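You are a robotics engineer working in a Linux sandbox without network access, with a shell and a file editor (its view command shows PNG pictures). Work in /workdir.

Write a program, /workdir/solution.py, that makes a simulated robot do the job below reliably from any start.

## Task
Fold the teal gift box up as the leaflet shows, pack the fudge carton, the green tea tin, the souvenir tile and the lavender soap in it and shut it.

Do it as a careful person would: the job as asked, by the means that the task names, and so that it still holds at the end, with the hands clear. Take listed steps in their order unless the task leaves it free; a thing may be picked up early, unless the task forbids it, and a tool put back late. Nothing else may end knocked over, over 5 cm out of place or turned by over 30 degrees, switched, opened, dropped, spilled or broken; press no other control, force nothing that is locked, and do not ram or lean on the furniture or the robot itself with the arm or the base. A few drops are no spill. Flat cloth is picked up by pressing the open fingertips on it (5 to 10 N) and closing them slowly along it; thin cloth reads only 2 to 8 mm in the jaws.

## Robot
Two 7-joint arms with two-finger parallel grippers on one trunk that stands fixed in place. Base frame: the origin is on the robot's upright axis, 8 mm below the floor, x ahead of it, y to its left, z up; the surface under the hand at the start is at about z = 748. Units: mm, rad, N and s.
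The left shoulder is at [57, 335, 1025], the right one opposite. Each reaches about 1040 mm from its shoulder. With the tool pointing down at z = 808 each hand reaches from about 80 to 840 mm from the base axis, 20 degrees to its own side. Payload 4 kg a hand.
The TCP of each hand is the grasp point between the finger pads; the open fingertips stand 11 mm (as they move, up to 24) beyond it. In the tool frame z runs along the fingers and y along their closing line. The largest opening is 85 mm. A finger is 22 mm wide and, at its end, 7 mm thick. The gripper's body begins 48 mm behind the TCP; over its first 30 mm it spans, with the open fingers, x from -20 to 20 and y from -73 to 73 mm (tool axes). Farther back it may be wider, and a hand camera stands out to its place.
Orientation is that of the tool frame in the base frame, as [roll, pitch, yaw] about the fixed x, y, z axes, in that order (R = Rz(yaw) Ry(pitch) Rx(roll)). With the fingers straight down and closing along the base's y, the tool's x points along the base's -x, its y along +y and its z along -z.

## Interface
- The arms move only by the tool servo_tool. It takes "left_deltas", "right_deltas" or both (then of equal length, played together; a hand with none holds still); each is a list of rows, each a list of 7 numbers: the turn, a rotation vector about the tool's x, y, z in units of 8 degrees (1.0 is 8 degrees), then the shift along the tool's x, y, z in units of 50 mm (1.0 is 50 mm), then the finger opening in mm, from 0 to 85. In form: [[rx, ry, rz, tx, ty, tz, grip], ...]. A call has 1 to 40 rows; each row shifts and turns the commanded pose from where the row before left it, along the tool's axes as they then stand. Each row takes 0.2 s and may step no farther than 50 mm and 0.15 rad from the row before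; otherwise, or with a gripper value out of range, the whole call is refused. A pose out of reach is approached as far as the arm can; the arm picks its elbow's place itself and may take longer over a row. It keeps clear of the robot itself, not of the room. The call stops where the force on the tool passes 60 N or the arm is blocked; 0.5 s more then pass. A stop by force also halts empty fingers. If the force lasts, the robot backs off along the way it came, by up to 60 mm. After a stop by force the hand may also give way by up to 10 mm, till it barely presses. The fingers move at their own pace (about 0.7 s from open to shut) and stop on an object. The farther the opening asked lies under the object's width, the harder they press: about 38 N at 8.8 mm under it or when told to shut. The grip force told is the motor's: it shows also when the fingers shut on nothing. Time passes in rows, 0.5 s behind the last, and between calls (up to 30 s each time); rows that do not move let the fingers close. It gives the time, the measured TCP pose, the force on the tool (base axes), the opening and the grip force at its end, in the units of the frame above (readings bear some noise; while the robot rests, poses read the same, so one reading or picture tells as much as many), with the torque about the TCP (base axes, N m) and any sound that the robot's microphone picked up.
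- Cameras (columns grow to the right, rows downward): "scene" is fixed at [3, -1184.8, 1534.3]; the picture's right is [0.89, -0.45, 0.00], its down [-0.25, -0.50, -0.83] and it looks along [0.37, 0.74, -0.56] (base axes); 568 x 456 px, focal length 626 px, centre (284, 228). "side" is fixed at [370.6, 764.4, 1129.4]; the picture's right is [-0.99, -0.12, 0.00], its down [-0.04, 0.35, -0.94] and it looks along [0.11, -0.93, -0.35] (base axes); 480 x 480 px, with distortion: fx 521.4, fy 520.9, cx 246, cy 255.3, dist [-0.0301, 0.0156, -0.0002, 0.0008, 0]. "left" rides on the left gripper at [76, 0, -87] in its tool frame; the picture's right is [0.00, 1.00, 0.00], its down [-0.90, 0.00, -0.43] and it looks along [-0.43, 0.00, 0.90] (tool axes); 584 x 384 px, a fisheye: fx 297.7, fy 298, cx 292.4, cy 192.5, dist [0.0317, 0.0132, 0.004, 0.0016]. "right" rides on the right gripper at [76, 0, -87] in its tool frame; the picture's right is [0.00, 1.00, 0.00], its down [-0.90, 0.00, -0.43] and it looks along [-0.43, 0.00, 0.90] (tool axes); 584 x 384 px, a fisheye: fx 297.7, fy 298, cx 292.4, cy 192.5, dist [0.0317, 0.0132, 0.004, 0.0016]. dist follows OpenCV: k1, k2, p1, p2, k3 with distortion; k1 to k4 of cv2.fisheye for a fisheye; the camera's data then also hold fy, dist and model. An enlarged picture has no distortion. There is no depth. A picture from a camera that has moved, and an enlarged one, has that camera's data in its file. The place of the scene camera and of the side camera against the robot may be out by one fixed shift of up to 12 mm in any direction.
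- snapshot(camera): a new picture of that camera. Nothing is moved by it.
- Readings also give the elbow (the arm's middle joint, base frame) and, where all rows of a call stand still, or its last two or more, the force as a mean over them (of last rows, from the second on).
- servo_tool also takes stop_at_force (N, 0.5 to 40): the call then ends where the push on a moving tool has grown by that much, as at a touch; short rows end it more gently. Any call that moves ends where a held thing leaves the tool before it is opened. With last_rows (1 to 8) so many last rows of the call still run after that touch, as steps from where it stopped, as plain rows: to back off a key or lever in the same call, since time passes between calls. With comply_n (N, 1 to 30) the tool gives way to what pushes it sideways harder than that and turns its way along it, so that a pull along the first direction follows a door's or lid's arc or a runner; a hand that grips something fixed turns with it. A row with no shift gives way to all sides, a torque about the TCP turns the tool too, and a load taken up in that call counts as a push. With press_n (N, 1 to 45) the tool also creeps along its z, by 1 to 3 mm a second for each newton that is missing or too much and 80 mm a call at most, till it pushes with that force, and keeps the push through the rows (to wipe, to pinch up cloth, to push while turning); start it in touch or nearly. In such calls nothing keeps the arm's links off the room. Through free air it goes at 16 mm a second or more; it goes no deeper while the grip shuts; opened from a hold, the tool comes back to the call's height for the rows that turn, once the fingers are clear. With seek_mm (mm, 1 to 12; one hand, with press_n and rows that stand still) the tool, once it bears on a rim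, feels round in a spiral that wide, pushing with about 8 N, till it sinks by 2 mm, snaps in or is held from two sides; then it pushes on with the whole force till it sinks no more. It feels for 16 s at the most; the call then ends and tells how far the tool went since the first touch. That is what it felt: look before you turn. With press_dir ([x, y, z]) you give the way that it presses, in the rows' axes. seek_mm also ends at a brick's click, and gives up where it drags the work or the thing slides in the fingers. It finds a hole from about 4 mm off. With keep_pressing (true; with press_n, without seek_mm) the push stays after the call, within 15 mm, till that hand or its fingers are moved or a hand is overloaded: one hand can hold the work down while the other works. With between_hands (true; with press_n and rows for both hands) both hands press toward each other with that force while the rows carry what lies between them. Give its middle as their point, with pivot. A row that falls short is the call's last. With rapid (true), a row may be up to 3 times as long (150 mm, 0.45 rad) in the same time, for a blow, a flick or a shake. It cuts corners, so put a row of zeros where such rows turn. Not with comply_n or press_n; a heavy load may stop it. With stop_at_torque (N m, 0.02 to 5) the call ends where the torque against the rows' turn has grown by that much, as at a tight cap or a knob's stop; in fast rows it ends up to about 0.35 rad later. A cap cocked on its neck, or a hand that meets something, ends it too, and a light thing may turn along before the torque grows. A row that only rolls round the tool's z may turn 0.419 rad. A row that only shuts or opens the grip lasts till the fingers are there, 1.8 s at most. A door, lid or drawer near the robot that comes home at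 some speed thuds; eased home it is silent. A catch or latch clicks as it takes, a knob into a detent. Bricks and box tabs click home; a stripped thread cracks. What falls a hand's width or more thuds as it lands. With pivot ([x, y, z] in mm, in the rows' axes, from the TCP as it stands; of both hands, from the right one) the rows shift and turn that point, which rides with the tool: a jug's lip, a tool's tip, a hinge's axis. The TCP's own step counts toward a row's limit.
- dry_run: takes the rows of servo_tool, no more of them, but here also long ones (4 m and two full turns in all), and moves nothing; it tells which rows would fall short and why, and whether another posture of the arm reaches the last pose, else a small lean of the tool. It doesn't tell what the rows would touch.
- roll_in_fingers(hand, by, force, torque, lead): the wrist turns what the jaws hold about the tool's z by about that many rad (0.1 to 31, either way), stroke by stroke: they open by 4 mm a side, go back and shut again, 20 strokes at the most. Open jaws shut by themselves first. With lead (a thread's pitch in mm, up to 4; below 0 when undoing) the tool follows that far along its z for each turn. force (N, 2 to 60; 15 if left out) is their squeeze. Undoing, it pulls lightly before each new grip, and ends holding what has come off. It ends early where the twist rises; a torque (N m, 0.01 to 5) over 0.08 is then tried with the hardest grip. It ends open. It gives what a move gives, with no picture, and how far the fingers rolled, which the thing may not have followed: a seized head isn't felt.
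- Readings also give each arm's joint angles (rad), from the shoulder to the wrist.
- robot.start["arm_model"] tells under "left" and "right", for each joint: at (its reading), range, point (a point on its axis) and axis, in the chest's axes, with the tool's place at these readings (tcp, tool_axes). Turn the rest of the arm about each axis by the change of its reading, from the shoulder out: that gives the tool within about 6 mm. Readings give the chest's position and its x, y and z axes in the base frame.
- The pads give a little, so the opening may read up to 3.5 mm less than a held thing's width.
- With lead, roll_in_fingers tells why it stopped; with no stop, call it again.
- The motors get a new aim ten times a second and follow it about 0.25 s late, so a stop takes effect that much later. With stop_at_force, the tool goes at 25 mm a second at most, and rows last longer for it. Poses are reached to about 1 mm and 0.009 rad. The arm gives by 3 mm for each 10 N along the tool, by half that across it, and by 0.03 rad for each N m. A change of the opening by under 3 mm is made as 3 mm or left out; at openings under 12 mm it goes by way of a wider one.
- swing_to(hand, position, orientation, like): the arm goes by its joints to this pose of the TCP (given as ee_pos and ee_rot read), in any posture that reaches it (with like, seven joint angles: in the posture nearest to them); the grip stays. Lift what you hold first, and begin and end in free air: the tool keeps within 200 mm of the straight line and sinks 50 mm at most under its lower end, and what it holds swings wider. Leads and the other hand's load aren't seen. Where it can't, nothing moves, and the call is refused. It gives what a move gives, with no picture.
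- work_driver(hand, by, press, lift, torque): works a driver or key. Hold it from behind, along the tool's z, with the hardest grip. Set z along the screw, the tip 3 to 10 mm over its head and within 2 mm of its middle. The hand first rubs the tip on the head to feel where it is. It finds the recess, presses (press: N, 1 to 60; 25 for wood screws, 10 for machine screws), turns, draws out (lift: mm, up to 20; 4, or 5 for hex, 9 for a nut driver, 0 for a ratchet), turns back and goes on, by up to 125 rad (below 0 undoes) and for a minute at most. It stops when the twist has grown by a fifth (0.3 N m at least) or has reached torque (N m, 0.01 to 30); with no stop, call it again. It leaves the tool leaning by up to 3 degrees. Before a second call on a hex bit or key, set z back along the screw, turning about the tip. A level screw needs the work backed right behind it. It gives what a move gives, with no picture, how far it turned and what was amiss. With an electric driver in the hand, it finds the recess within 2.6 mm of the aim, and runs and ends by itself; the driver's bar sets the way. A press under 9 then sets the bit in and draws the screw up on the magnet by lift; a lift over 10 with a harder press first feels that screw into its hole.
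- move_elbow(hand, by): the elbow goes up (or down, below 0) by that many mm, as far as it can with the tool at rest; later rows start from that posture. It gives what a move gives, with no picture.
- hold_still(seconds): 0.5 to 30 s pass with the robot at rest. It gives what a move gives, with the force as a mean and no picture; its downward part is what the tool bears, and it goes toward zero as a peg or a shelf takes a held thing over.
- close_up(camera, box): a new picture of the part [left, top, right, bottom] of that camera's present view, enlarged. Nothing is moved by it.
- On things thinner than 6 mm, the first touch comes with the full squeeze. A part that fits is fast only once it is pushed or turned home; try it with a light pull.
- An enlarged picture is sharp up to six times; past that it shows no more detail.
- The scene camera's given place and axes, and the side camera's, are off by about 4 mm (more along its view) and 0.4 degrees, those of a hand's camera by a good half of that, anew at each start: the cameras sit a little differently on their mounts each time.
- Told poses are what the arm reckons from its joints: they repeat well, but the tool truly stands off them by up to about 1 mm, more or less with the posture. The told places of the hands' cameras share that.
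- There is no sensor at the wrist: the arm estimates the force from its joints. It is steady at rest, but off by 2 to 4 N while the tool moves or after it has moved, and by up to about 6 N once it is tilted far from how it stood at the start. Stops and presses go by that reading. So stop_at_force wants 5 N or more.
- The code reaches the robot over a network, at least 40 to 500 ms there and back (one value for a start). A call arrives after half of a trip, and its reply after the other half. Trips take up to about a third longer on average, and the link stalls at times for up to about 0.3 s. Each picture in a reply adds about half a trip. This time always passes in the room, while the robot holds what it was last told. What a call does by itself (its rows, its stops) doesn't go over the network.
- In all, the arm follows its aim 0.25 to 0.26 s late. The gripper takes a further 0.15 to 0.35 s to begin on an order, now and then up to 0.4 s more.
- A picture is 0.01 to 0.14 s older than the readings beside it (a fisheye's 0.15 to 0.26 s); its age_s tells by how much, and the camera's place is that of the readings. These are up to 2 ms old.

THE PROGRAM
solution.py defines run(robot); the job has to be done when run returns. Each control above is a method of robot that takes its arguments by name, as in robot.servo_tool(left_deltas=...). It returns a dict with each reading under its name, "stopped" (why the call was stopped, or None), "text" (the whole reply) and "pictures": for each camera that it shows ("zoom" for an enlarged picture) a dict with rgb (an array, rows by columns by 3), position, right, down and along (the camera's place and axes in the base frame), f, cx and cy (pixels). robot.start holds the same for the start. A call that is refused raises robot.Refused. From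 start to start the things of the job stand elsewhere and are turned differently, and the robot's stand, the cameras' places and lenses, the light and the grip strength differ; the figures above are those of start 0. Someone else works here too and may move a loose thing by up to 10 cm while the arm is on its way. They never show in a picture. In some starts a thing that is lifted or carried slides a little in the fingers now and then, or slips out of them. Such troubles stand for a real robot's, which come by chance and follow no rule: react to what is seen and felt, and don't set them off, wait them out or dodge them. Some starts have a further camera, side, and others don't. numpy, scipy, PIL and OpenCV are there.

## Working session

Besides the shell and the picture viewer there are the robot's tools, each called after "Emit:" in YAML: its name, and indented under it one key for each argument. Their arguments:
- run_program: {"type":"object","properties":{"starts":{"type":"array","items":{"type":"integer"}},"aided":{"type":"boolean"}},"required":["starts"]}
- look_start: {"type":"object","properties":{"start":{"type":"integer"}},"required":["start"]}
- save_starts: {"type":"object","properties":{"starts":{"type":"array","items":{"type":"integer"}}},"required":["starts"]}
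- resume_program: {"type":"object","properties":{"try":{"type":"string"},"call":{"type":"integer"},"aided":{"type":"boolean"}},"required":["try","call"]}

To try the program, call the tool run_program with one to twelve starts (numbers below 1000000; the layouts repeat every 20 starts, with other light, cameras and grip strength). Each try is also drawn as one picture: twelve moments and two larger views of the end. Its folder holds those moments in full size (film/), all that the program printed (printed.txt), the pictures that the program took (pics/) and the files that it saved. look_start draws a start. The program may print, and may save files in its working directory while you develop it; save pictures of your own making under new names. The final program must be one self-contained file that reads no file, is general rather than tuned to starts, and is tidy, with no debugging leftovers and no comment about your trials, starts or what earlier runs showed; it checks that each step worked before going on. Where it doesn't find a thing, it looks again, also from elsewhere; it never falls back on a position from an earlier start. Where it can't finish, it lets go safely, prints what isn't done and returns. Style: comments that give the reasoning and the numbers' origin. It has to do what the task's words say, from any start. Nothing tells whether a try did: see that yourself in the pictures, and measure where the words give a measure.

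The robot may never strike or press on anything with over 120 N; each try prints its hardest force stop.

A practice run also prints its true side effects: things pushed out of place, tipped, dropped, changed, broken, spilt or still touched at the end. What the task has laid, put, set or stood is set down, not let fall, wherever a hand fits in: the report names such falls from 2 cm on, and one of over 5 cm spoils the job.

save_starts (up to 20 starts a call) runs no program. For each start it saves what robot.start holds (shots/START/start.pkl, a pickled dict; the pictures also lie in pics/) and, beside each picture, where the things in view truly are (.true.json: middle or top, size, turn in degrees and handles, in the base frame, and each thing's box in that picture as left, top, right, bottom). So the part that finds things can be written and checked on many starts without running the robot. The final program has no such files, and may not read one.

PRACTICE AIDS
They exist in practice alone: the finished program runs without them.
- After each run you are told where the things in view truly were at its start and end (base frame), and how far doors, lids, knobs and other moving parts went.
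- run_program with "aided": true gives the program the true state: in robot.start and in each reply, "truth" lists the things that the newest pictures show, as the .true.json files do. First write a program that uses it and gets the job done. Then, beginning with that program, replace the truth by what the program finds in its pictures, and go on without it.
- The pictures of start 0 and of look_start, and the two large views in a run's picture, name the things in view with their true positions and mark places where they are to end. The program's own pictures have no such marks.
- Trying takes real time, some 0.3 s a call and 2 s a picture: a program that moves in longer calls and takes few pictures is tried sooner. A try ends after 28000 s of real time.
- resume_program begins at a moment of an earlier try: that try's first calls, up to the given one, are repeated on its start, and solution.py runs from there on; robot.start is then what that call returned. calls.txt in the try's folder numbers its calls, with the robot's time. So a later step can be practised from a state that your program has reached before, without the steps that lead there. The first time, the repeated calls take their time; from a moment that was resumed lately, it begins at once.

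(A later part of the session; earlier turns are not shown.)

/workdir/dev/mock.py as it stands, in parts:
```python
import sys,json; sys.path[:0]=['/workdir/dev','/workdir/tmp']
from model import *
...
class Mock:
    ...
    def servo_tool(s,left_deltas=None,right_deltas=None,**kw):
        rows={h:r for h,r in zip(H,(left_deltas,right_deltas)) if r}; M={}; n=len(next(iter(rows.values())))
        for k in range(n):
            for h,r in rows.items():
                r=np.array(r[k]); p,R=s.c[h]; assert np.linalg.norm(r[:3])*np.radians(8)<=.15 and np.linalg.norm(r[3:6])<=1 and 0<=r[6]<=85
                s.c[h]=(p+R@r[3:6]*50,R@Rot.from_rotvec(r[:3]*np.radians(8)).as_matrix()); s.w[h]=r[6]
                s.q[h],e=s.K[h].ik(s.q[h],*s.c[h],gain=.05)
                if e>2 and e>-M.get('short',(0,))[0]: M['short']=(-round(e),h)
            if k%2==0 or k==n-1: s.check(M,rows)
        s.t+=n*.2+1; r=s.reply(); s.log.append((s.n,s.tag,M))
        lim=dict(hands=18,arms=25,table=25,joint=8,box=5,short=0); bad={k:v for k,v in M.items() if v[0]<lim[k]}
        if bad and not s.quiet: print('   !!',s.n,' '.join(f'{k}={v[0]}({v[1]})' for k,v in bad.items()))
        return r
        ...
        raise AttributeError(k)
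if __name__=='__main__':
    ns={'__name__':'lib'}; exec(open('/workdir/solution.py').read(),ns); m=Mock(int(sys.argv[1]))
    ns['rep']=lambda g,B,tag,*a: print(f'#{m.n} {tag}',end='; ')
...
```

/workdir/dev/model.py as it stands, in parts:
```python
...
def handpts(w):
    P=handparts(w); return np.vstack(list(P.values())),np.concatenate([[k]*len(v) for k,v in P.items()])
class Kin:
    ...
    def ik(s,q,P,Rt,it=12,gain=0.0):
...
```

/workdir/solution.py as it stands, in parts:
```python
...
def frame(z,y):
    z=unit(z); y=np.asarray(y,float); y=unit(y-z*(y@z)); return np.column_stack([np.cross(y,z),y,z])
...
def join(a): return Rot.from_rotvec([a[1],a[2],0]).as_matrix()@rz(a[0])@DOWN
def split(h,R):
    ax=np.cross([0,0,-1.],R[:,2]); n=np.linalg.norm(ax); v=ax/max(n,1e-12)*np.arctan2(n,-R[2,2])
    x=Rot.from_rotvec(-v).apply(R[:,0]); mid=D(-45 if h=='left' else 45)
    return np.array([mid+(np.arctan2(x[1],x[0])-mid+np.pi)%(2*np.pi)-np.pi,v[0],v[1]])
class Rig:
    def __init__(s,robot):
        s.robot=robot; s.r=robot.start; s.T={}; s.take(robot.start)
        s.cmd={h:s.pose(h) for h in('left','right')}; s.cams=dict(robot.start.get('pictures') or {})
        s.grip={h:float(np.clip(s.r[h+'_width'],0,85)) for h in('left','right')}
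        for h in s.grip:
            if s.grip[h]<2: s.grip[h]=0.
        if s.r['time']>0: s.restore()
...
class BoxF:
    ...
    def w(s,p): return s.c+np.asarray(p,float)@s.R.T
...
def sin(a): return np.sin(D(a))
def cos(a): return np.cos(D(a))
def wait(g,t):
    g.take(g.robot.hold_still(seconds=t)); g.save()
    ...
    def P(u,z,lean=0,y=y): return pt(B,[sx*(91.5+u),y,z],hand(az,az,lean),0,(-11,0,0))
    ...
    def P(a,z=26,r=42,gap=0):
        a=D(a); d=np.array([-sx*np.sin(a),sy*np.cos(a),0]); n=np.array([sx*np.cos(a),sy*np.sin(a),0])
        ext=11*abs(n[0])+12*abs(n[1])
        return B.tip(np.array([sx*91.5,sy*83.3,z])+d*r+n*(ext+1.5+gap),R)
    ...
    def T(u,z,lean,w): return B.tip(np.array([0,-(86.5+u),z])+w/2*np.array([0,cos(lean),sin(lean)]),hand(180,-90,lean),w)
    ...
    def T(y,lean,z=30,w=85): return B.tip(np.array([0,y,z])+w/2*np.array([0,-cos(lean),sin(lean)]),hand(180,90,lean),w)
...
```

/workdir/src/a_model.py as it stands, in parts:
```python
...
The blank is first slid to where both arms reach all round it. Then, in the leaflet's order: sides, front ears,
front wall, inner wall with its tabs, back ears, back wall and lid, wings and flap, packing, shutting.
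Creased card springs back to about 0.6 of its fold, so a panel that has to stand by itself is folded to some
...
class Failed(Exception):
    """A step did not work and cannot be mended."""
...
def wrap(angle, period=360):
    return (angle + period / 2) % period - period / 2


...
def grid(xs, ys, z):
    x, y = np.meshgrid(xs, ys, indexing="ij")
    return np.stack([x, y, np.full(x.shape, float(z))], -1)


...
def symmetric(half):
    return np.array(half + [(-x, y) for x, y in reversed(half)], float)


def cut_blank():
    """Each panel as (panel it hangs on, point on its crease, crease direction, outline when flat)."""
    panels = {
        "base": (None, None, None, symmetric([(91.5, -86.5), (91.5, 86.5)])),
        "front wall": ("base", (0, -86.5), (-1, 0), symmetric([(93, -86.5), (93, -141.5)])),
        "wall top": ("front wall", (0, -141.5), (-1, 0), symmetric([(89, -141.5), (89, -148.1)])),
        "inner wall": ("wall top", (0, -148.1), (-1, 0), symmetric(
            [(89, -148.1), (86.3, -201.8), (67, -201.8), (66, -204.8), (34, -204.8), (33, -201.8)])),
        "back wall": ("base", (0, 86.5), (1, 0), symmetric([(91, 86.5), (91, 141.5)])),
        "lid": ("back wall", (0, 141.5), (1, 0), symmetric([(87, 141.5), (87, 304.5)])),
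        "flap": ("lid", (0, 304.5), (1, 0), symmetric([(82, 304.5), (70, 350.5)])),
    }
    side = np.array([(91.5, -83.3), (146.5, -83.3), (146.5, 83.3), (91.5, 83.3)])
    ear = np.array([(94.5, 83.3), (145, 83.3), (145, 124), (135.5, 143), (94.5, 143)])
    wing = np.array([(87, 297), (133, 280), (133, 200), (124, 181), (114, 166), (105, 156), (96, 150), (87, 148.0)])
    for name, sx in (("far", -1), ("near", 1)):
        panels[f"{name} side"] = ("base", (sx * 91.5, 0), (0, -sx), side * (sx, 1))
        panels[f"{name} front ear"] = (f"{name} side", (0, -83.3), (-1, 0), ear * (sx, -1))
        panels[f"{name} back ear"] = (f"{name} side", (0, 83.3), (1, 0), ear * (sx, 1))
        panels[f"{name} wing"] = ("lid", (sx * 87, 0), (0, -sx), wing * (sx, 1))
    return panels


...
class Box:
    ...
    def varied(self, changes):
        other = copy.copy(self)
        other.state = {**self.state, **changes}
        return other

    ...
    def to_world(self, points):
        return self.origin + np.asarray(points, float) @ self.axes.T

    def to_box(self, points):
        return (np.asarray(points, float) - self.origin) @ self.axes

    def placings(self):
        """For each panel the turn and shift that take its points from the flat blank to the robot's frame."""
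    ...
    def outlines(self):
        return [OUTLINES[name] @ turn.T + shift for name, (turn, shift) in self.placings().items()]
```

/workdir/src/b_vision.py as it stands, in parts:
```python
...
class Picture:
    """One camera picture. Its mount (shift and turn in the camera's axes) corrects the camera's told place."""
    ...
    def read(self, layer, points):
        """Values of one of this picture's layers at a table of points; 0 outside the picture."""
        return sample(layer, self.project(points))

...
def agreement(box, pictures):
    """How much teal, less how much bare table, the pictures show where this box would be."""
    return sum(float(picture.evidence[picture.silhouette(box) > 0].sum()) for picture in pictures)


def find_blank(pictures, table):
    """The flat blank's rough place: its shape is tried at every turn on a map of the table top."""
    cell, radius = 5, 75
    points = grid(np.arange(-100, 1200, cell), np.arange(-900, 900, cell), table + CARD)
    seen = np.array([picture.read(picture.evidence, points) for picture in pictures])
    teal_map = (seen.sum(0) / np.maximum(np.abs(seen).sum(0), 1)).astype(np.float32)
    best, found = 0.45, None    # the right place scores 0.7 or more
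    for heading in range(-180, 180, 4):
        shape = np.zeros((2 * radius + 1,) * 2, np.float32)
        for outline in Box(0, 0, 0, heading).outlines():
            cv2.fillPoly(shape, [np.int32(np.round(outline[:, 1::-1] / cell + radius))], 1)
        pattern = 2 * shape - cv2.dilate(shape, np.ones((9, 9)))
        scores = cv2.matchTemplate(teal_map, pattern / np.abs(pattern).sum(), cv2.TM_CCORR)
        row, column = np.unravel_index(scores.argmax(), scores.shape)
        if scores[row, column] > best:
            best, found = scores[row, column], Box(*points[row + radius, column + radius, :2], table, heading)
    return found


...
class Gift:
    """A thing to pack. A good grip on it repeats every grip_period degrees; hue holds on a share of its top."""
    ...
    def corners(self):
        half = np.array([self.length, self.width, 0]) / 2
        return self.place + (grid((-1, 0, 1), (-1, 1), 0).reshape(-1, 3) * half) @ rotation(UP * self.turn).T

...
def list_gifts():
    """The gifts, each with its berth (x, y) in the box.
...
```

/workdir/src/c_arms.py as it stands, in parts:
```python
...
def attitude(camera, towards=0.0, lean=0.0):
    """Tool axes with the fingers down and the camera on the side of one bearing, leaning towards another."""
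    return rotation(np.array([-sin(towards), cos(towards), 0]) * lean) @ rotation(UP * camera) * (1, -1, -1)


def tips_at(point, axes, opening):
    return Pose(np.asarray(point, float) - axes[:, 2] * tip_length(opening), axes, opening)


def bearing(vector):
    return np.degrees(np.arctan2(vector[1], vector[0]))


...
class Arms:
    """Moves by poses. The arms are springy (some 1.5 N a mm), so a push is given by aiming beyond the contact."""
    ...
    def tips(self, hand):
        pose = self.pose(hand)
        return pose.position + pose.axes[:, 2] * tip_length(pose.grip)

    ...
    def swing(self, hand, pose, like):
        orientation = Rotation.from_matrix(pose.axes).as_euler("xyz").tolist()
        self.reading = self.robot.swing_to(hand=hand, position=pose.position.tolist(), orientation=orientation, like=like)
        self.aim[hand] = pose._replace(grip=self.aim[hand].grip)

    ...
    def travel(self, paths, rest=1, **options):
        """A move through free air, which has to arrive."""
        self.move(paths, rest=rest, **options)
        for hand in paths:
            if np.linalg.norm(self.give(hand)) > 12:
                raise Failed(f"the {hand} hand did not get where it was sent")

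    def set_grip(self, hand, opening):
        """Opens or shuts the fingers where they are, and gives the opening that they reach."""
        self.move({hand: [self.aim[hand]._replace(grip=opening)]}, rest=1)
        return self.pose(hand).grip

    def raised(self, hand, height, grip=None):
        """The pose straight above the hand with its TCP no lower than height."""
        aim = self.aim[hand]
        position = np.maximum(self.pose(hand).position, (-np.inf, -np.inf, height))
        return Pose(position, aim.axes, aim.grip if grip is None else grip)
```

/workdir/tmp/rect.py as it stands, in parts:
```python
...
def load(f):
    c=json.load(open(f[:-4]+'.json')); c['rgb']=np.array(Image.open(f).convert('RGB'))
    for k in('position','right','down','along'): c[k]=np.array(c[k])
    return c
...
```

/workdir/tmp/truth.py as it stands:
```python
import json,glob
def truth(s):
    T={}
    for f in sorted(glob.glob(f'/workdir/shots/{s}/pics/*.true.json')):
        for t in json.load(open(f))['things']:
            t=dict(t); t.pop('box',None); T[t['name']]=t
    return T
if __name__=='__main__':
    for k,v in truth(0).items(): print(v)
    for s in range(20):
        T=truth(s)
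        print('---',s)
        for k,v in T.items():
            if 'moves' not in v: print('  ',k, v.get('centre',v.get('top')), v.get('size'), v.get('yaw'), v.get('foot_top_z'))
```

```bash
cd /workdir && cat > src/d_table.py <<'E'
# ---------------------------------------------------------------------------------------------------- the table

# Room round the blank, in the box frame: what it sweeps when slid, and where fingers come down when it is folded.
SLIDING_ROOM = np.float32(symmetric([(103, -220), (160, -155), (160, 155), (148, 295), (85, 365)]))
FOLDING_ROOM = np.float32(symmetric([(110, -255), (168, -160), (192, -30), (192, 30), (168, 160), (155, 300), (95, 375)]))
BLANK_MIDDLE = np.array([0.0, 75, 0])


def part_way(start, end, share):
    """The blank on its way between two places, turning about its middle."""
    moved = start.varied({"heading": start.state["heading"] + share * wrap(end.state["heading"] - start.state["heading"])})
    middle = (1 - share) * start.to_world(BLANK_MIDDLE) + share * end.to_world(BLANK_MIDDLE)
    x, y, _ = middle - moved.axes @ BLANK_MIDDLE
    return moved.varied({"x": x, "y": y})


def in_the_way(points, start, end, margin=0):
    """Whether any of these points lies in the room needed to slide the blank from start to end and fold it there."""
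    rooms = [(end, FOLDING_ROOM)] + [(part_way(start, end, share), SLIDING_ROOM) for share in (0, 0.35, 0.7)]
    return any(cv2.pointPolygonTest(room, (float(x), float(y)), True) > -margin
               for box, room in rooms for x, y, _ in box.to_box(points))


class Table:
    """A map of the table top: what was seen as wood, or holds the blank or a gift. The rest is floor or obstacle."""

    CELL, CORNER = 5, np.array([100, -800])

    def __init__(self, pictures, blank, gifts):
        xs, ys = (np.arange(low, high, self.CELL) for low, high in zip(self.CORNER, (1000, 800)))
        self.points = grid(xs, ys, blank.state["z"])
        free = np.uint8(np.max([picture.read(picture.wood, self.points) for picture in pictures], 0) > 0.9)
        for outline in blank.outlines():
            cv2.fillPoly(free, [self.cells(outline)[:, ::-1].copy()], 1)
        for gift in gifts:
            free[gift.gap(self.points) < 15] = 1
        free = cv2.medianBlur(free, 5)
        self.room = cv2.distanceTransform(free, cv2.DIST_L2, 5) * self.CELL
        # What is not table beyond the blank's line is the leaflet on its stand, or the wall; both stand high.
        low = free | np.uint8(self.points[..., 0] < 560)
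        self.headroom = cv2.distanceTransform(low, cv2.DIST_L2, 5) * self.CELL

    def cells(self, points):
        cells = np.round((np.asarray(points)[..., :2] - self.CORNER) / self.CELL)
        return np.int32(np.clip(cells, 0, np.array(self.points.shape[:2]) - 1))

    def lack(self, layer, points, wanted):
        """By how much, in all, points have less than the wanted room."""
        cells = self.cells(points)
        return float(np.maximum(wanted - layer[cells[..., 0], cells[..., 1]], 0).sum())

    def work_place(self, blank, gifts):
        """Where to fold: square to the robot, on the table, clear of the leaflet, with few gifts to move first."""
        side = -1 if blank.mirrored else 1
        candidates = []
        for x, y, skew in itertools.product(range(410, 551, 10), range(-30, 131, 10), range(-12, 13, 4)):
            place = blank.varied({"x": x, "y": side * y, "heading": skew - 90 * side})
            # Both arms have most to spare 480 mm out; the farther out, the nearer to the folding arm it has to be.
            cost = ((x - 480) / 35) ** 2 + ((y - 65 - 0.7 * (x - 480)) / 30) ** 2 + (skew / 5) ** 2
            cost += self.lack(self.room, place.to_world(grid((-90, 90), (-205, -87, 87, 300), 0)), 25)
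            cost += self.lack(self.headroom, place.to_world(grid([-165], (-110, -40, 40, 110), 0)), 40) / 3
            cost += self.lack(self.headroom, place.to_world(grid([-135], (200, 290), 0)), 50) / 3
            cost += self.lack(self.headroom, part_way(blank, place, 0.5).to_world(grid([-140], (-140, 70, 280), 0)), 15) / 3
            # The finger that lifts the near side must not catch on the table's edge.
            rim = self.room[tuple(self.cells(place.to_world(grid((138, 168), [0], 0))).T)] > 0
            candidates.append((cost + 4 * (rim.any() and not rim.all()), place))
        best = sorted(candidates, key=lambda candidate: candidate[0])[:150]
        return min(best, key=lambda each: each[0] + 2 * sum(in_the_way(g.corners(), blank, each[1]) for g in gifts))[1]

    def spare_place(self, gift, hand, others, start, end):
        """The nearest free spot for a gift, in easy reach and out of the blank's way from start to end."""
        spots = self.points[::3, ::3].reshape(-1, 3)
        for spot in spots[np.argsort(np.linalg.norm(spots - gift.place, axis=1))]:
            if (280 < np.linalg.norm((spot - SHOULDER[hand])[:2]) < 660 and spot[1] * SIDE[hand] > 120
                    and not self.lack(self.room, spot, 60) and not self.lack(self.headroom, spot, 100)
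                    and all(other.gap(spot) > 80 for other in others) and not in_the_way([spot], start, end, 60)):
                return spot
        raise Failed(f"there is no free place to set the {gift.name} aside")


E
cat > src/e_job.py <<'E'
# ---------------------------------------------------------------------------------------------------- the job

CAMERA = np.array([76.0, 0, -98])    # a hand's camera, from the middle of its open fingertips
ELBOW_UP = [-0.1, 0.35, -0.4, 1.5, 0.15, 1.3, 2.1]    # from this posture the wrist can turn through all that is asked
SEEN = 0.66    # a gift's print matches by 0.7 or more, anything else by less than this
PLACE = {"x": 15, "y": 15, "heading": 5}    # how far the box may have crept between two looks


class Job:
    def __init__(self, robot):
        self.arms = Arms(robot)
        self.gifts = list_gifts()
        self.box = self.table = None
        self.front, self.back = HANDS    # the hand at the box's front wall and the hand at its lid

    def steps(self):
        return [
            ("finding the blank and the gifts", self.survey),
            ("laying the blank ready", self.lay_ready),
            ("folding up the sides", self.fold_sides),
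            ("folding in the front ears", self.fold_front_ears),
            ("folding up the front wall", self.fold_front_wall),
            ("rolling the inner wall in", self.lock_inner_wall),
            ("folding in the back ears", self.fold_back_ears),
            ("folding up the back wall and the lid's wings and flap", self.fold_lid),
            ("packing the gifts", self.pack),
            ("shutting the lid", self.shut),
        ]

    def at(self, point, axes, opening=0.0, offset=np.zeros(3), grip=None):
        """The pose that has the fingertips' middle, or the tool point offset from it, at a point of the box frame."""
        turned = self.box.axes @ axes * (1, -1 if self.box.mirrored else 1, 1)
        pose = tips_at(self.box.to_world(point - axes @ offset), turned, opening)
        return pose if grip is None else pose._replace(grip=grip)

    def viewpoint(self, x, y, camera, height=270, tilt=15):
        """The pose with the camera over a point of the box frame; tilted, it sees some way past that point."""
        return self.at((x, y, height), attitude(camera, camera + 180, tilt), 85, CAMERA)

    def look(self, hand, view, panels=None):
        """Finds the box anew, with the angles of these panels, each given with the angles that it may have."""
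        self.arms.travel({hand: [view]}, rest=2)
        return self.locate([self.arms.picture(hand)], panels or {})

    def locate(self, pictures, panels):
        box = self.box
        for name, angles in panels.items():
            box = max((box.varied({name: angle}) for angle in angles), key=lambda each: agreement(each, pictures))
        box, matched = fit_box(box, pictures, {**PLACE, **dict.fromkeys(panels, 5)})
        if matched < 25:
            raise Failed("the box is not to be seen where it was")
        self.box = box
        return pictures[0]

    # ------------------------------------------------------------------------------------------ getting ready

    def survey(self):
        """Looks over the table from both hands, turned two ways, and from two more if something is missing."""
        arms, table = self.arms, 745.0
        earlier = [Picture(arms.robot.start["pictures"][hand], arms.mounts[hand]) for hand in HANDS]
        pictures = []
        for count, (x, y, camera) in enumerate([(470, 270, -140), (500, 240, 0), (560, 420, -60), (600, 200, 45)]):
            poses = {hand: tips_at((x, y * SIDE[hand], table + 290), attitude(camera * SIDE[hand]), 85) for hand in HANDS}
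            if count == 0:
                for hand in sorted(HANDS, key=lambda each: abs(arms.pose(each).position[1])):
                    arms.swing(hand, poses[hand], ELBOW_UP)
            arms.travel({hand: [pose] for hand, pose in poses.items()}, rest=2)
            pictures += [arms.picture(hand) for hand in HANDS]
            blank = find_blank(pictures, table) if count else None
            if blank is None:
                continue
            self.box, _ = fit_box(blank, pictures, {**PLACE, "z": 15}, mounts=[arms.mounts[hand] for hand in HANDS])
            if all([gift.place is not None or self.spot(gift, earlier + pictures) for gift in self.gifts]):
                self.table = Table(earlier + pictures, self.box, self.gifts)
                self.front, self.back = HANDS[::-1] if self.box.mirrored else HANDS
                return
        missing = [gift.name for gift in self.gifts if gift.place is None] if self.box else ["blank"]
        raise Failed("not found: the " + ", the ".join(missing))

    def spot(self, gift, pictures):
        """Searches all that these pictures show well for a gift."""
        results = []
        for picture in reversed(pictures):
            ahead = picture.position + picture.axes[:, 2] * 150
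            results.append(gift.search(picture, (*ahead[:2], self.box.state["z"]), 380))
            if results[-1][0] > 0.8:
                break
        score, place, turn = max(results, key=lambda result: result[0])
        if score > SEEN:
            gift.place, gift.turn = place, turn
        return score > SEEN

    def lay_ready(self):
        """Sets aside gifts that are in the way and slides the blank to the work place."""
        target = self.table.work_place(self.box, self.gifts)
        for _ in range(3):
            for gift in self.gifts:
                if in_the_way(gift.corners(), self.box, target):
                    self.set_aside(gift, target)
            self.measure_blank()
            self.slide(target)
            self.measure_blank(calibrate=True)
            off = self.box.to_world(grid([0], (-150, 300), 0)) - target.to_world(grid([0], (-150, 300), 0))
            if np.abs(off[..., :2]).max() < 15:
                return
        raise Failed("the blank does not slide")

    def measure_blank(self, calibrate=False):
        """Seen from two opposite sides, the blank also tells how the cameras sit on the hands."""
        views = [((20, -110, 0), (20, 240, 0))] * calibrate + [((-20, -70, 180), (-20, 200, 180))]
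        pictures = []
        for front, back in views:
            self.arms.travel({self.front: [self.viewpoint(*front)], self.back: [self.viewpoint(*back)]}, rest=2)
            pictures += [self.arms.picture(hand) for hand in HANDS]
        blank = find_blank(pictures[-2:], self.box.state["z"])
        if blank is None:
            raise Failed("the blank is not to be seen")
        self.box, _ = fit_box(blank, pictures, PLACE, mounts=[self.arms.mounts[hand] for hand in HANDS] * calibrate)
        return pictures

    def slide(self, target):
        """One hand on the base and one on the lid: the pads hold on card twice as well as card does on wood."""
        arms, start = self.arms, self.box

        def fingers(z):
            return {hand: [self.at((0, y, z), attitude(180))] for hand, y in ((self.front, -40), (self.back, 230))}

        arms.travel(fingers(20))
        # Aimed 7 mm too deep, the fingertips surely land on the card, and so measure the table's height.
        arms.move(fingers(CARD - 7), step=4, rest=2)
        table = np.mean([arms.tips(hand)[2] for hand in HANDS]) - CARD
        if min(arms.give(hand)[2] for hand in HANDS) < 1.5:
            raise Failed("the table is not at the height that the cameras gave")
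        paths = {hand: [] for hand in HANDS}
        for share in np.linspace(0, 1, 6):
            self.box = part_way(start, target, share).varied({"z": table})
            for hand, poses in fingers(CARD - 6).items():
                paths[hand] += poses
        arms.move(paths, step=10, rest=2)
        arms.move(fingers(40), step=15)

    # ------------------------------------------------------------------------------------------ the tray

    def hold_base(self, x, y, lean, depth):
        """The back hand presses the base down with some 30 N, leaning out of the other hand's way."""
        axes = attitude(-90, 90, lean)
        self.arms.travel({self.back: [self.at((x, y, z), axes, 40) for z in (40, 18)]}, rest=0)
        self.arms.move({self.back: [self.at((x, y, -depth), axes, 40)]}, step=4)
        if self.arms.give(self.back)[2] < 8:
            raise Failed("the hand that holds the base found nothing to press on")

    def release_base(self):
        self.arms.move({self.back: [self.arms.raised(self.back, self.box.state["z"] + 55, 50)]}, step=10)

    def fold_sides(self):
        for sx in (-1, 1):
            name, outward = f"{END[sx]} side", 90 - 90 * sx
            self.arms.travel({self.front: [self.viewpoint(50 * sx, -120, outward)]}, rest=0)
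            self.hold_base(-25 * sx, 35, 36, 8)
            self.locate([self.arms.picture(self.front)], {})
            for push in (13, 16, 19):
                if self.box.state[name] > 12 or self.pry_side(sx, push):
                    self.overfold_side(sx)
                self.look(self.front, self.viewpoint(25 * sx, -120, outward), {name: range(0, 101, 10)})
                if self.box.state[name] > 80:
                    break
            else:
                raise Failed(f"the {name} does not stay up")
            self.release_base()

    def side_finger(self, sx, out, z):
        """The side of the shut fingertips, out mm outside a side's crease."""
        return self.at((sx * (HALF_X + out), 0, z), attitude(90 - 90 * sx), offset=FINGER_SIDE)

    def braced(self, held, sx, by):
        return held._replace(position=held.position + self.box.axes[:, 0] * sx * by)

    def pry_side(self, sx, push):
        """No finger fits under the flat card: it pushes on the cut edge with some 16 N and lifts it by friction.

        The holding hand leans against that push, which is more than the table's friction bears.
        """
        arms, held = self.arms, self.arms.aim[self.back]
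        finger = functools.partial(self.side_finger, sx)

        def edge(z):
            return finger(np.sqrt(WALL ** 2 - z ** 2) - push, z)

        arms.travel({self.front: [finger(63, 70), finger(63, 10)]}, rest=0)
        arms.move({self.front: [finger(61, -1.5), finger(WALL, -2), edge(-3)],
                   self.back: [held, held, self.braced(held, sx, push / 2)]}, step=4)
        arms.move({self.front: [edge(z) for z in (3, 8, 13, 19)]}, step=2)
        caught = arms.give(self.front) @ self.box.axes[:, 0] * sx > 4
        if caught:
            arms.move({self.front: [edge(27), edge(35)]}, step=4)
        arms.move({self.front: [finger(46, 38), finger(64, 30)], self.back: [held]}, step=10)
        return caught

    def overfold_side(self, sx):
        arms, held = self.arms, self.arms.aim[self.back]
        finger = functools.partial(self.side_finger, sx)

        def face(angle):
            return finger(42 * cos(angle) - sin(angle), CARD / 2 + 42 * sin(angle) + cos(angle))

        rise = [finger(*point) for point in ((64, 5), (47, 5), (42, 16), (35, 24), (22, 32), (0, 35))]
        arms.move({self.front: rise + [face(110), face(130)], self.back: [held, self.braced(held, sx, 3)]}, step=7)
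        arms.move({self.front: [face(145), face(159)]}, step=4)
        arms.wait(8)
        arms.move({self.front: [face(140), face(115), finger(10, 42), finger(20, 80)], self.back: [held]}, step=14)

    def fold_ear(self, hand, sx, sy):
        """Sweeps the shut fingers round an ear's upright crease, from outside the side to inside the box."""
        axes = attitude(180, 90, 15 if sy > 0 else 0)    # at the back it leans away from the holding hand

        def finger(angle, z=26):
            along, across = np.array([-sx * sin(angle), sy * cos(angle), 0]), np.array([sx * cos(angle), sy * sin(angle), 0])
            thickness = np.abs(across) @ (11, 12, 0) + CARD / 2
            return self.at((sx * HALF_X, sy * 83.3, z) + 42 * along + thickness * across, axes)

        self.arms.travel({hand: [finger(-40, 90), finger(-40)]}, rest=0)
        self.arms.move({hand: [finger(angle) for angle in np.linspace(-40, 150, 14)]}, step=16)
        self.arms.wait(6)
        self.arms.move({hand: [finger(130), finger(105), finger(80), finger(70), finger(70, 80)]}, step=20)
        self.box.state[f"{END[sx]} {'back' if sy > 0 else 'front'} ear"] = 85

    def straighten_side(self, sx):
        """Folding an ear leans its side out by a few degrees, enough to jam the inner wall: push it back."""
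        def finger(x, z):
            return self.at((sx * x, -60, z), attitude(180))

        self.arms.move({self.front: [finger(130, 80), finger(125, 35), finger(112, 35)]})
        self.arms.move({self.front: [finger(100, 35)]}, step=4)
        self.arms.move({self.front: [finger(120, 35), finger(120, 90)]}, step=20)

    def fold_front_ears(self):
        self.hold_base(0, 55, 42, 3)
        for sx in (1, -1):
            self.look(self.front, self.viewpoint(0, -120, 180))
            self.fold_ear(self.front, sx, -1)
            self.straighten_side(sx)

    def fold_front_wall(self):
        """Lifts the inner wall's edge as a side's, bends it over, then takes it and draws the front wall up by it."""
        arms, hand = self.arms, self.front

        def finger(out, z):
            return self.at((0, -HALF_Y - out, z), attitude(-90), offset=FINGER_SIDE)

        def pinch(wall, inner, opening, along=42):
            point = (0, -HALF_Y - WALL * cos(wall) - along * cos(inner), CARD / 2 + WALL * sin(wall) + along * sin(inner))
            return self.at(point, attitude(180, -90, 90 - inner), opening)

        self.look(hand, self.viewpoint(0, -190, -90, tilt=0))
        arms.travel({hand: [finger(125, 60), finger(125, 10)]}, rest=0)
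        arms.move({hand: [finger(121, -1.5), finger(115, -2), finger(109, -3), finger(108, 12)]}, step=3)
        arc = ((105, 24), (100, 38), (93, 50), (83, 56), (72, 59), (62, 59), (54, 58))
        arms.move({hand: [finger(*point) for point in arc]}, step=5, rest=10)
        arms.move({hand: [finger(70, 72), finger(90, 80)]}, step=15)
        arms.travel({hand: [pinch(0, 55, 50, 85), pinch(0, 55, 50)]}, step=25, rest=0)
        if not 1.5 < arms.set_grip(hand, 0) < 8:
            raise Failed("the inner wall did not come up")
        arms.move({hand: [pinch(wall, 55 + 0.6 * wall, 0) for wall in range(10, 91, 10)]}, step=12, rest=20)
        arms.move({hand: [pinch(wall, 55 + 0.6 * wall, 0) for wall in (80, 70, 60, 50)]}, step=15)
        arms.set_grip(hand, 50)
        arms.move({hand: [pinch(50, 85, 60, 80)]})
        self.box.state.update({"front wall": 48, "wall top": 34})

    def wall_grip(self, opening, z=18, tilt=0.0, inward=0.0):
        """The fingers astride the finished front wall, which is 9.6 mm thick, with the box tilted about its foot."""
        y = 4.7 + inward
        point = (0, -88 + y * cos(tilt) - z * sin(tilt), y * sin(tilt) + z * cos(tilt))
        return self.at(point, attitude(180, -90, tilt), max(opening, 9.6), grip=opening)

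    def lock_inner_wall(self):
        """One finger stands the front wall up while the other rolls the inner wall over the ears and down."""
        arms, hand = self.arms, self.front

        def astride(out, z, lean, opening, grip=None):
            outer_tip = np.array([0, -HALF_Y - out, z])
            return self.at(outer_tip + opening / 2 * np.array([0, cos(lean), sin(lean)]), attitude(180, -90, lean),
                           opening, grip=grip)

        walls = {"front wall": range(30, 91, 10), "wall top": range(20, 91, 10)}
        self.look(hand, self.viewpoint(0, -140, 180), walls)
        arms.travel({hand: [astride(120, 90, 30, 60), astride(115, 28, 50, 60)]}, rest=0)
        arms.move({hand: [astride(40, 31, 50, 60)]}, step=10)
        arms.move({hand: [astride(3, 31, 50, 60), astride(3, 35, 25, 50), astride(2, 33, 0, 40)]}, step=6, turn=4)
        for z, opening in ((27, 35), (22, 30), (18, 24)):
            arms.move({hand: [astride(1.5, z, 0, opening)]}, step=2)
        # The tabs now drag on the base. Squeezed at its very foot, the inner wall rides up and they slide on.
        arms.move({hand: [astride(2.5, 19, 0, 32)]})
        arms.move({hand: [astride(2.5, 9, 0, 32)]}, step=3)
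        arms.move({hand: [astride(1.5, 9, 0, 22, grip=0)]}, rest=5)
        # Rocking the hand shifts the inner pad against the outer one, which works the tabs down into their slots.
        clicks = 0
        for _ in range(3):
            arms.move({hand: [astride(1.5, 10, 8, 14, grip=0), astride(1.5, 10, -6, 9.6, grip=0)]}, turn=3, rest=1)
            clicks += arms.reading["text"].count("click")
            if clicks >= 2:
                break
        arms.move({hand: [self.wall_grip(0, 10)]}, turn=3)
        arms.set_grip(hand, 25)
        arms.move({hand: [self.wall_grip(25, 75)]})
        self.box.state.update({"front wall": 90, "wall top": 86, "inner wall": 94})
        self.look(hand, self.viewpoint(0, -110, 180), {"front wall": range(40, 91, 10)})
        if self.box.state["front wall"] < 78:
            raise Failed("the tabs did not go into their slots")
        # 20 N on the wall's top seats the tabs.
        arms.travel({hand: [self.wall_grip(0, 70, inward=1)]})
        arms.move({hand: [self.wall_grip(0, 49, inward=2), self.wall_grip(0, 68)]}, step=5)

    def hold_front_wall(self):
        self.arms.travel({self.front: [self.wall_grip(45, 90), self.wall_grip(45, 75), self.wall_grip(45)]}, step=25)
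        if not 7 < self.arms.set_grip(self.front, 0) < 14:
            raise Failed("the front wall is not between the fingers")

    def release_front_wall(self):
        self.arms.set_grip(self.front, 35)
        self.arms.move({self.front: [self.wall_grip(35, 90)]})

    def fold_back_ears(self):
        self.hold_front_wall()
        self.release_base()
        self.arms.travel({self.back: [self.at((0, 110, 110), attitude(-90, 90, 42), 50)]}, rest=0)
        self.look(self.back, self.viewpoint(0, 130, 180))
        for sx in (1, -1):
            self.fold_ear(self.back, sx, 1)
        self.look(self.back, self.viewpoint(0, 130, 180))

    # ------------------------------------------------------------------------------------------ the lid

    def lid_grip(self, slope, opening, beyond=-16, flap=0.0):
        """The fingers along the flap, their tips beyond mm past its crease, with back wall and lid at one slope."""
        length = WALL + LID
        point = (0, HALF_Y + length * cos(slope) + beyond * cos(slope + flap),
                 CARD / 2 + length * sin(slope) + beyond * sin(slope + flap))
        return self.at(point, attitude(180, 90, 90 - slope - flap), opening)

    def fold_lid(self):
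        self.raise_lid()
        self.release_front_wall()
        for sx in (-1, 1):
            self.fold_wing(sx)
        self.look(self.front, self.viewpoint(0, -130, 180))
        self.hold_front_wall()
        self.fold_flap()
        self.stand_lid()
        self.release_front_wall()

    def raise_lid(self):
        """Tipping the box forward lifts the lid's end off the table, so that the other hand can take it."""
        arms = self.arms
        arms.travel({self.back: [self.at((0, 300, 150), attitude(180, 90, 40), 70), self.lid_grip(18, 70, 70)]}, rest=0)
        arms.move({self.front: [self.wall_grip(0, tilt=14)]}, turn=3.5)
        arms.move({self.back: [self.lid_grip(18, 70, -8)]}, step=20)
        arms.move({self.front: [self.wall_grip(0, 15)]}, turn=3.5)
        arms.move({self.back: [self.lid_grip(18, 0)]}, rest=4)
        if not 1.5 < arms.pose(self.back).grip < 8:
            raise Failed("the lid is not between the fingers")
        arms.move({self.back: [self.lid_grip(slope, 0) for slope in range(26, 91, 8)]}, step=35, turn=8.5)
        self.box.state.update({"back wall": 85, "lid": 8})

    def fold_wing(self, sx):
        """The fingers hook behind the wing's edge, draw it forward and then push it over against the lid."""
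        arms, hand = self.arms, self.front

        def finger(out, ahead, hook=25, lean=36.5 - 3.5 * sx, z=165):
            towards = -90 + sx * hook
            return self.at((sx * (87 + out), HALF_Y - ahead, z), attitude(towards + 90 * sx, towards, lean),
                           offset=FINGER_SIDE)

        def face(angle):
            return finger(34 * cos(angle), 34 * sin(angle), 0, np.interp(angle, (90, 150), (42, 55)), 155)

        arms.travel({hand: [finger(40, 130, 10, 30, 150), finger(66, 40), finger(62, -14)]}, rest=0)
        arms.move({hand: [finger(36, -14), finger(34, 0), finger(30, 15), finger(18, 27, 15, 40), face(90), face(120),
                          face(145), face(165)]}, step=6)
        arms.wait(7)
        arms.move({hand: [face(145), face(120), face(90), finger(20, 45, 0, 40, 155), finger(20, 130, 0, 30, 150)]},
                  step=15)
        self.box.state[f"{END[sx]} wing"] = 96

    def fold_flap(self):
        """The hand turns the flap over while it lowers the lid, since it cannot lean forward over the other hand."""
        arms, hand = self.arms, self.back
        arms.move({hand: [self.lid_grip(slope, 0) for slope in (82, 74, 66, 58, 54)]}, step=35, turn=8.5)
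        arms.set_grip(hand, 24)
        arms.move({hand: [self.lid_grip(54, 24, 14)]}, step=15)
        if not 1.5 < arms.set_grip(hand, 0) < 8:
            raise Failed("the flap is not between the fingers")
        arms.move({hand: [self.lid_grip(54 - 34 * share, 0, 14, 108 * share) for share in np.linspace(0.1, 1, 10)]})
        arms.wait(5)
        arms.move({hand: [self.lid_grip(20 + 32 * share, 0, 14, 108 - 48 * share) for share in np.linspace(0.2, 1, 5)]})
        arms.set_grip(hand, 40)
        arms.move({hand: [self.lid_grip(52, 40, 75, 60)]})
        self.box.state["flap"] = 56

    def stand_lid(self):
        """Sets the back wall's crease, so that the lid stands open by itself."""
        def finger(slope, along=185):
            point = (0, HALF_Y + along * cos(slope) + 14 * sin(slope), CARD / 2 + along * sin(slope) - 14 * cos(slope))
            return self.at(point, attitude(180, 90, np.interp(slope, (20, 90), (75, 45))))

        arms, hand = self.arms, self.back
        arms.travel({hand: [self.at((0, 350, 190), attitude(180, 90, 30)), finger(20, 270), finger(20)]}, rest=0)
        arms.move({hand: [finger(slope) for slope in range(30, 101, 10)]})
        arms.wait(6)
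        arms.move({hand: [finger(85), finger(70), finger(55), finger(35, 230), finger(30, 310)]})
        self.box.state.update({"back wall": 45, "lid": 12})

E
cat > src/f_pack.py <<'E'
    # ------------------------------------------------------------------------------------------ the gifts

    def over(self, place, axes, height, opening, grip=None):
        """The pose for a gift with its underside height above place; the fingertips end 7 mm above that underside."""
        pose = tips_at(place + UP * (height + 7), axes, opening)
        return pose if grip is None else pose._replace(grip=grip)

    def choose_grip(self, gift, hand):
        """Of the ways to take a gift, the one that best clears its neighbours and suits the wrist."""
        outward = (gift.place - SHOULDER[hand])[:2]
        # Beyond the arm's reach the hand leans towards the shoulder.
        lean = np.degrees(np.arcsin(np.clip((np.linalg.norm(outward) - ARM + 15) / WRIST, 0, 0.6)))
        options = []
        for camera in gift.turn + np.arange(0, 360, gift.grip_period):
            twist = wrap(camera - bearing(outward)) * SIDE[hand]
            if abs(twist) > 135:
                continue
            flat = attitude(camera)
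            fingers = gift.place + grid((-11, 0, 11), np.array([-1, 1]) * (gift.width / 2 + 15), 0) @ flat.T
            body = gift.place + np.array([(90, 0, 0), (75, 45, 0), (75, -45, 0), (0, 65, 0), (0, -65, 0)]) @ flat.T
            cost = abs(twist + 35) / 15 + lean * abs(sin(twist)) * 2 + self.table.lack(self.table.headroom, body, 30) / 2
            cost += sum(np.maximum(12 - other.gap(fingers), 0).sum() for other in self.gifts if other is not gift)
            options.append((cost, camera))
        return attitude(min(options)[1], bearing(-outward), lean)

    def sight(self, gift, hand, radius):
        """Looks for a gift near where it was. Gives how far off it is, or None."""
        picture = self.arms.picture(hand)
        score, place, turn = gift.search(picture, (*gift.place[:2], self.box.state["z"]), radius)
        if score < SEEN:
            return None
        off = np.linalg.norm(place - gift.place) + abs(wrap(turn - gift.turn, gift.grip_period))
        gift.place, gift.turn = place, turn
        return off

    def take(self, gift, hand):
        """Grips a gift, looking again from close above in case it has been moved. Gives the tool's axes."""
        arms = self.arms
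        for _ in range(5):
            axes = self.choose_grip(gift, hand)
            arms.travel({hand: [self.over(gift.place, axes, 130, 85)]}, rest=2)
            if self.sight(gift, hand, 130) is None:
                self.search_again(gift, hand)
                continue
            axes = self.choose_grip(gift, hand)
            arms.travel({hand: [self.over(gift.place, axes, 80, 85), self.over(gift.place, axes, 40, 85)]}, rest=2)
            off = self.sight(gift, hand, 30)
            if off is None or off > 15:
                continue
            axes = self.choose_grip(gift, hand)
            arms.travel({hand: [self.over(gift.place, axes, 30, gift.width, gift.width + 16)]})
            arms.move({hand: [self.over(gift.place, axes, 0, gift.width, gift.width + 16)]}, step=8, rest=1)
            # 3 mm under its width is a squeeze of about 23 N: firm, but light enough for the carton.
            if arms.give(hand)[2] < 4 and abs(arms.set_grip(hand, gift.width - 3) - gift.width) < 4:
                if arms.reading[f"{hand}_finger_force"] > 5:
                    return axes
            arms.set_grip(hand, gift.width + 16)
            arms.move({hand: [self.over(gift.place, axes, 50, gift.width + 16)]})
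        raise Failed(f"the {gift.name} could not be picked up")

    def search_again(self, gift, hand):
        for x, y, camera in ((gift.place[0] - 30, abs(gift.place[1]), 0), (470, 300, -120), (560, 430, -45)):
            point = (min(x, 620), max(y, 200) * SIDE[hand], self.box.state["z"] + 300)
            self.arms.travel({hand: [tips_at(point, attitude(camera * SIDE[hand]), 85)]}, rest=2)
            if self.spot(gift, [self.arms.picture(hand)]):
                return
        raise Failed(f"the {gift.name} is not to be found")

    def set_down(self, gift, hand, place, axes):
        """Lowers a gift until it stands at place, and lets go of it with the fingers only just open."""
        arms, grip = self.arms, self.arms.aim[hand].grip
        arms.move({hand: [self.over(place, axes, 26, gift.width, grip)]}, step=20, carrying=True)
        arms.move({hand: [self.over(place, axes, -1, gift.width, grip)]}, step=4, carrying=True, stop_at_force=9)
        arms.set_grip(hand, gift.width + 7)
        arms.move({hand: [self.over(place, axes, 90, gift.width, gift.width + 7)]}, step=25)

    def stand_by(self, hand):
        """Takes a hand up and out to its own side."""
        height = self.box.state["z"] + 300
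        aside = tips_at((430, 380 * SIDE[hand], height), attitude(0), 85)
        self.arms.travel({hand: [self.arms.raised(hand, height - 100), aside]}, rest=0)

    def set_aside(self, gift, work_place):
        for _ in range(3):
            hand, other = HANDS if gift.place[1] > 0 else HANDS[::-1]
            if np.linalg.norm((self.arms.pose(other).position - gift.place)[:2]) < 350:
                self.stand_by(other)
            axes = self.take(gift, hand)
            others = [each for each in self.gifts if each is not gift]
            spot = self.table.spare_place(gift, hand, others, self.box, work_place)
            spot = np.array([*spot[:2], self.box.state["z"]])
            way = [self.over(place, axes, 32, gift.width, gift.width - 3) for place in (gift.place, spot)]
            try:
                self.arms.travel({hand: way}, step=25, carrying=True)
                self.set_down(gift, hand, spot, axes)
                gift.place = spot
                return
            except Dropped:
                gift.place = np.array([*self.arms.tips(hand)[:2], self.box.state["z"]])
        raise Failed(f"the {gift.name} keeps slipping")

    def pack(self):
        self.stand_by(self.back)
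        lid = {"back wall": range(20, 71, 5), "lid": range(0, 31, 5), "flap": range(30, 71, 10)}
        self.look(self.front, self.viewpoint(0, -60, 180, 330), lid)
        for gift in self.gifts:
            for _ in range(3):
                hand, other = HANDS if gift.place[1] > 0 else HANDS[::-1]
                if abs(self.arms.pose(other).position[1]) < 330:
                    self.stand_by(other)
                try:
                    self.stow(gift, hand)
                    break
                except Dropped:
                    gift.place = np.array([*self.arms.tips(hand)[:2], self.box.state["z"]])
        self.stand_by(self.back)
        picture = self.look(self.front, self.viewpoint(0, -60, 180, 330), lid)
        for gift in self.gifts:
            if gift.search(picture, self.box.to_world((0, 0, CARD)), 70)[0] < SEEN:
                raise Failed(f"the {gift.name} is not in the box")

    def stow(self, gift, hand):
        """Carries a gift into the box, no higher than it must, since it may slip."""
        arms = self.arms
        if self.choose_grip(gift, hand)[2, 2] > -cos(2):
            self.set_aside(gift, self.box)
        axes = self.take(gift, hand)

        def carried(place, axes, height):
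            return self.over(place, axes, height, gift.width, gift.width - 3)

        def berthed():
            return attitude(self.box.state["heading"] + (180 if hand == self.back else 0))

        x, y, _ = self.box.to_box(gift.place)
        if y < -140:
            way = [(np.clip(x, -100, 100), -160, 0)]
        else:
            # Round the open lid, on a side where there is table under the gift.
            sx = min((np.sign(x), -np.sign(x)) if y > 330 else [np.sign(x)], key=lambda each: self.table.lack(
                self.table.room, self.box.to_world(grid([175 * each], (0, 150, 300), 0)), 40))
            way = [(175 * sx, max(y, 380), 0)] * int(y > 330) + [(175 * sx, -20, 0)]
        way = self.box.to_world(way)
        arms.move({hand: [carried(gift.place, axes, 32)]}, step=16, carrying=True)
        berth = self.box.to_world((*gift.berth, CARD))
        arms.travel({hand: [carried(place, berthed(), 32) for place in way]
                     + [carried(way[-1], berthed(), 75), carried(berth, berthed(), 72)]}, step=30, rest=2, carrying=True)
        picture = arms.picture(hand)
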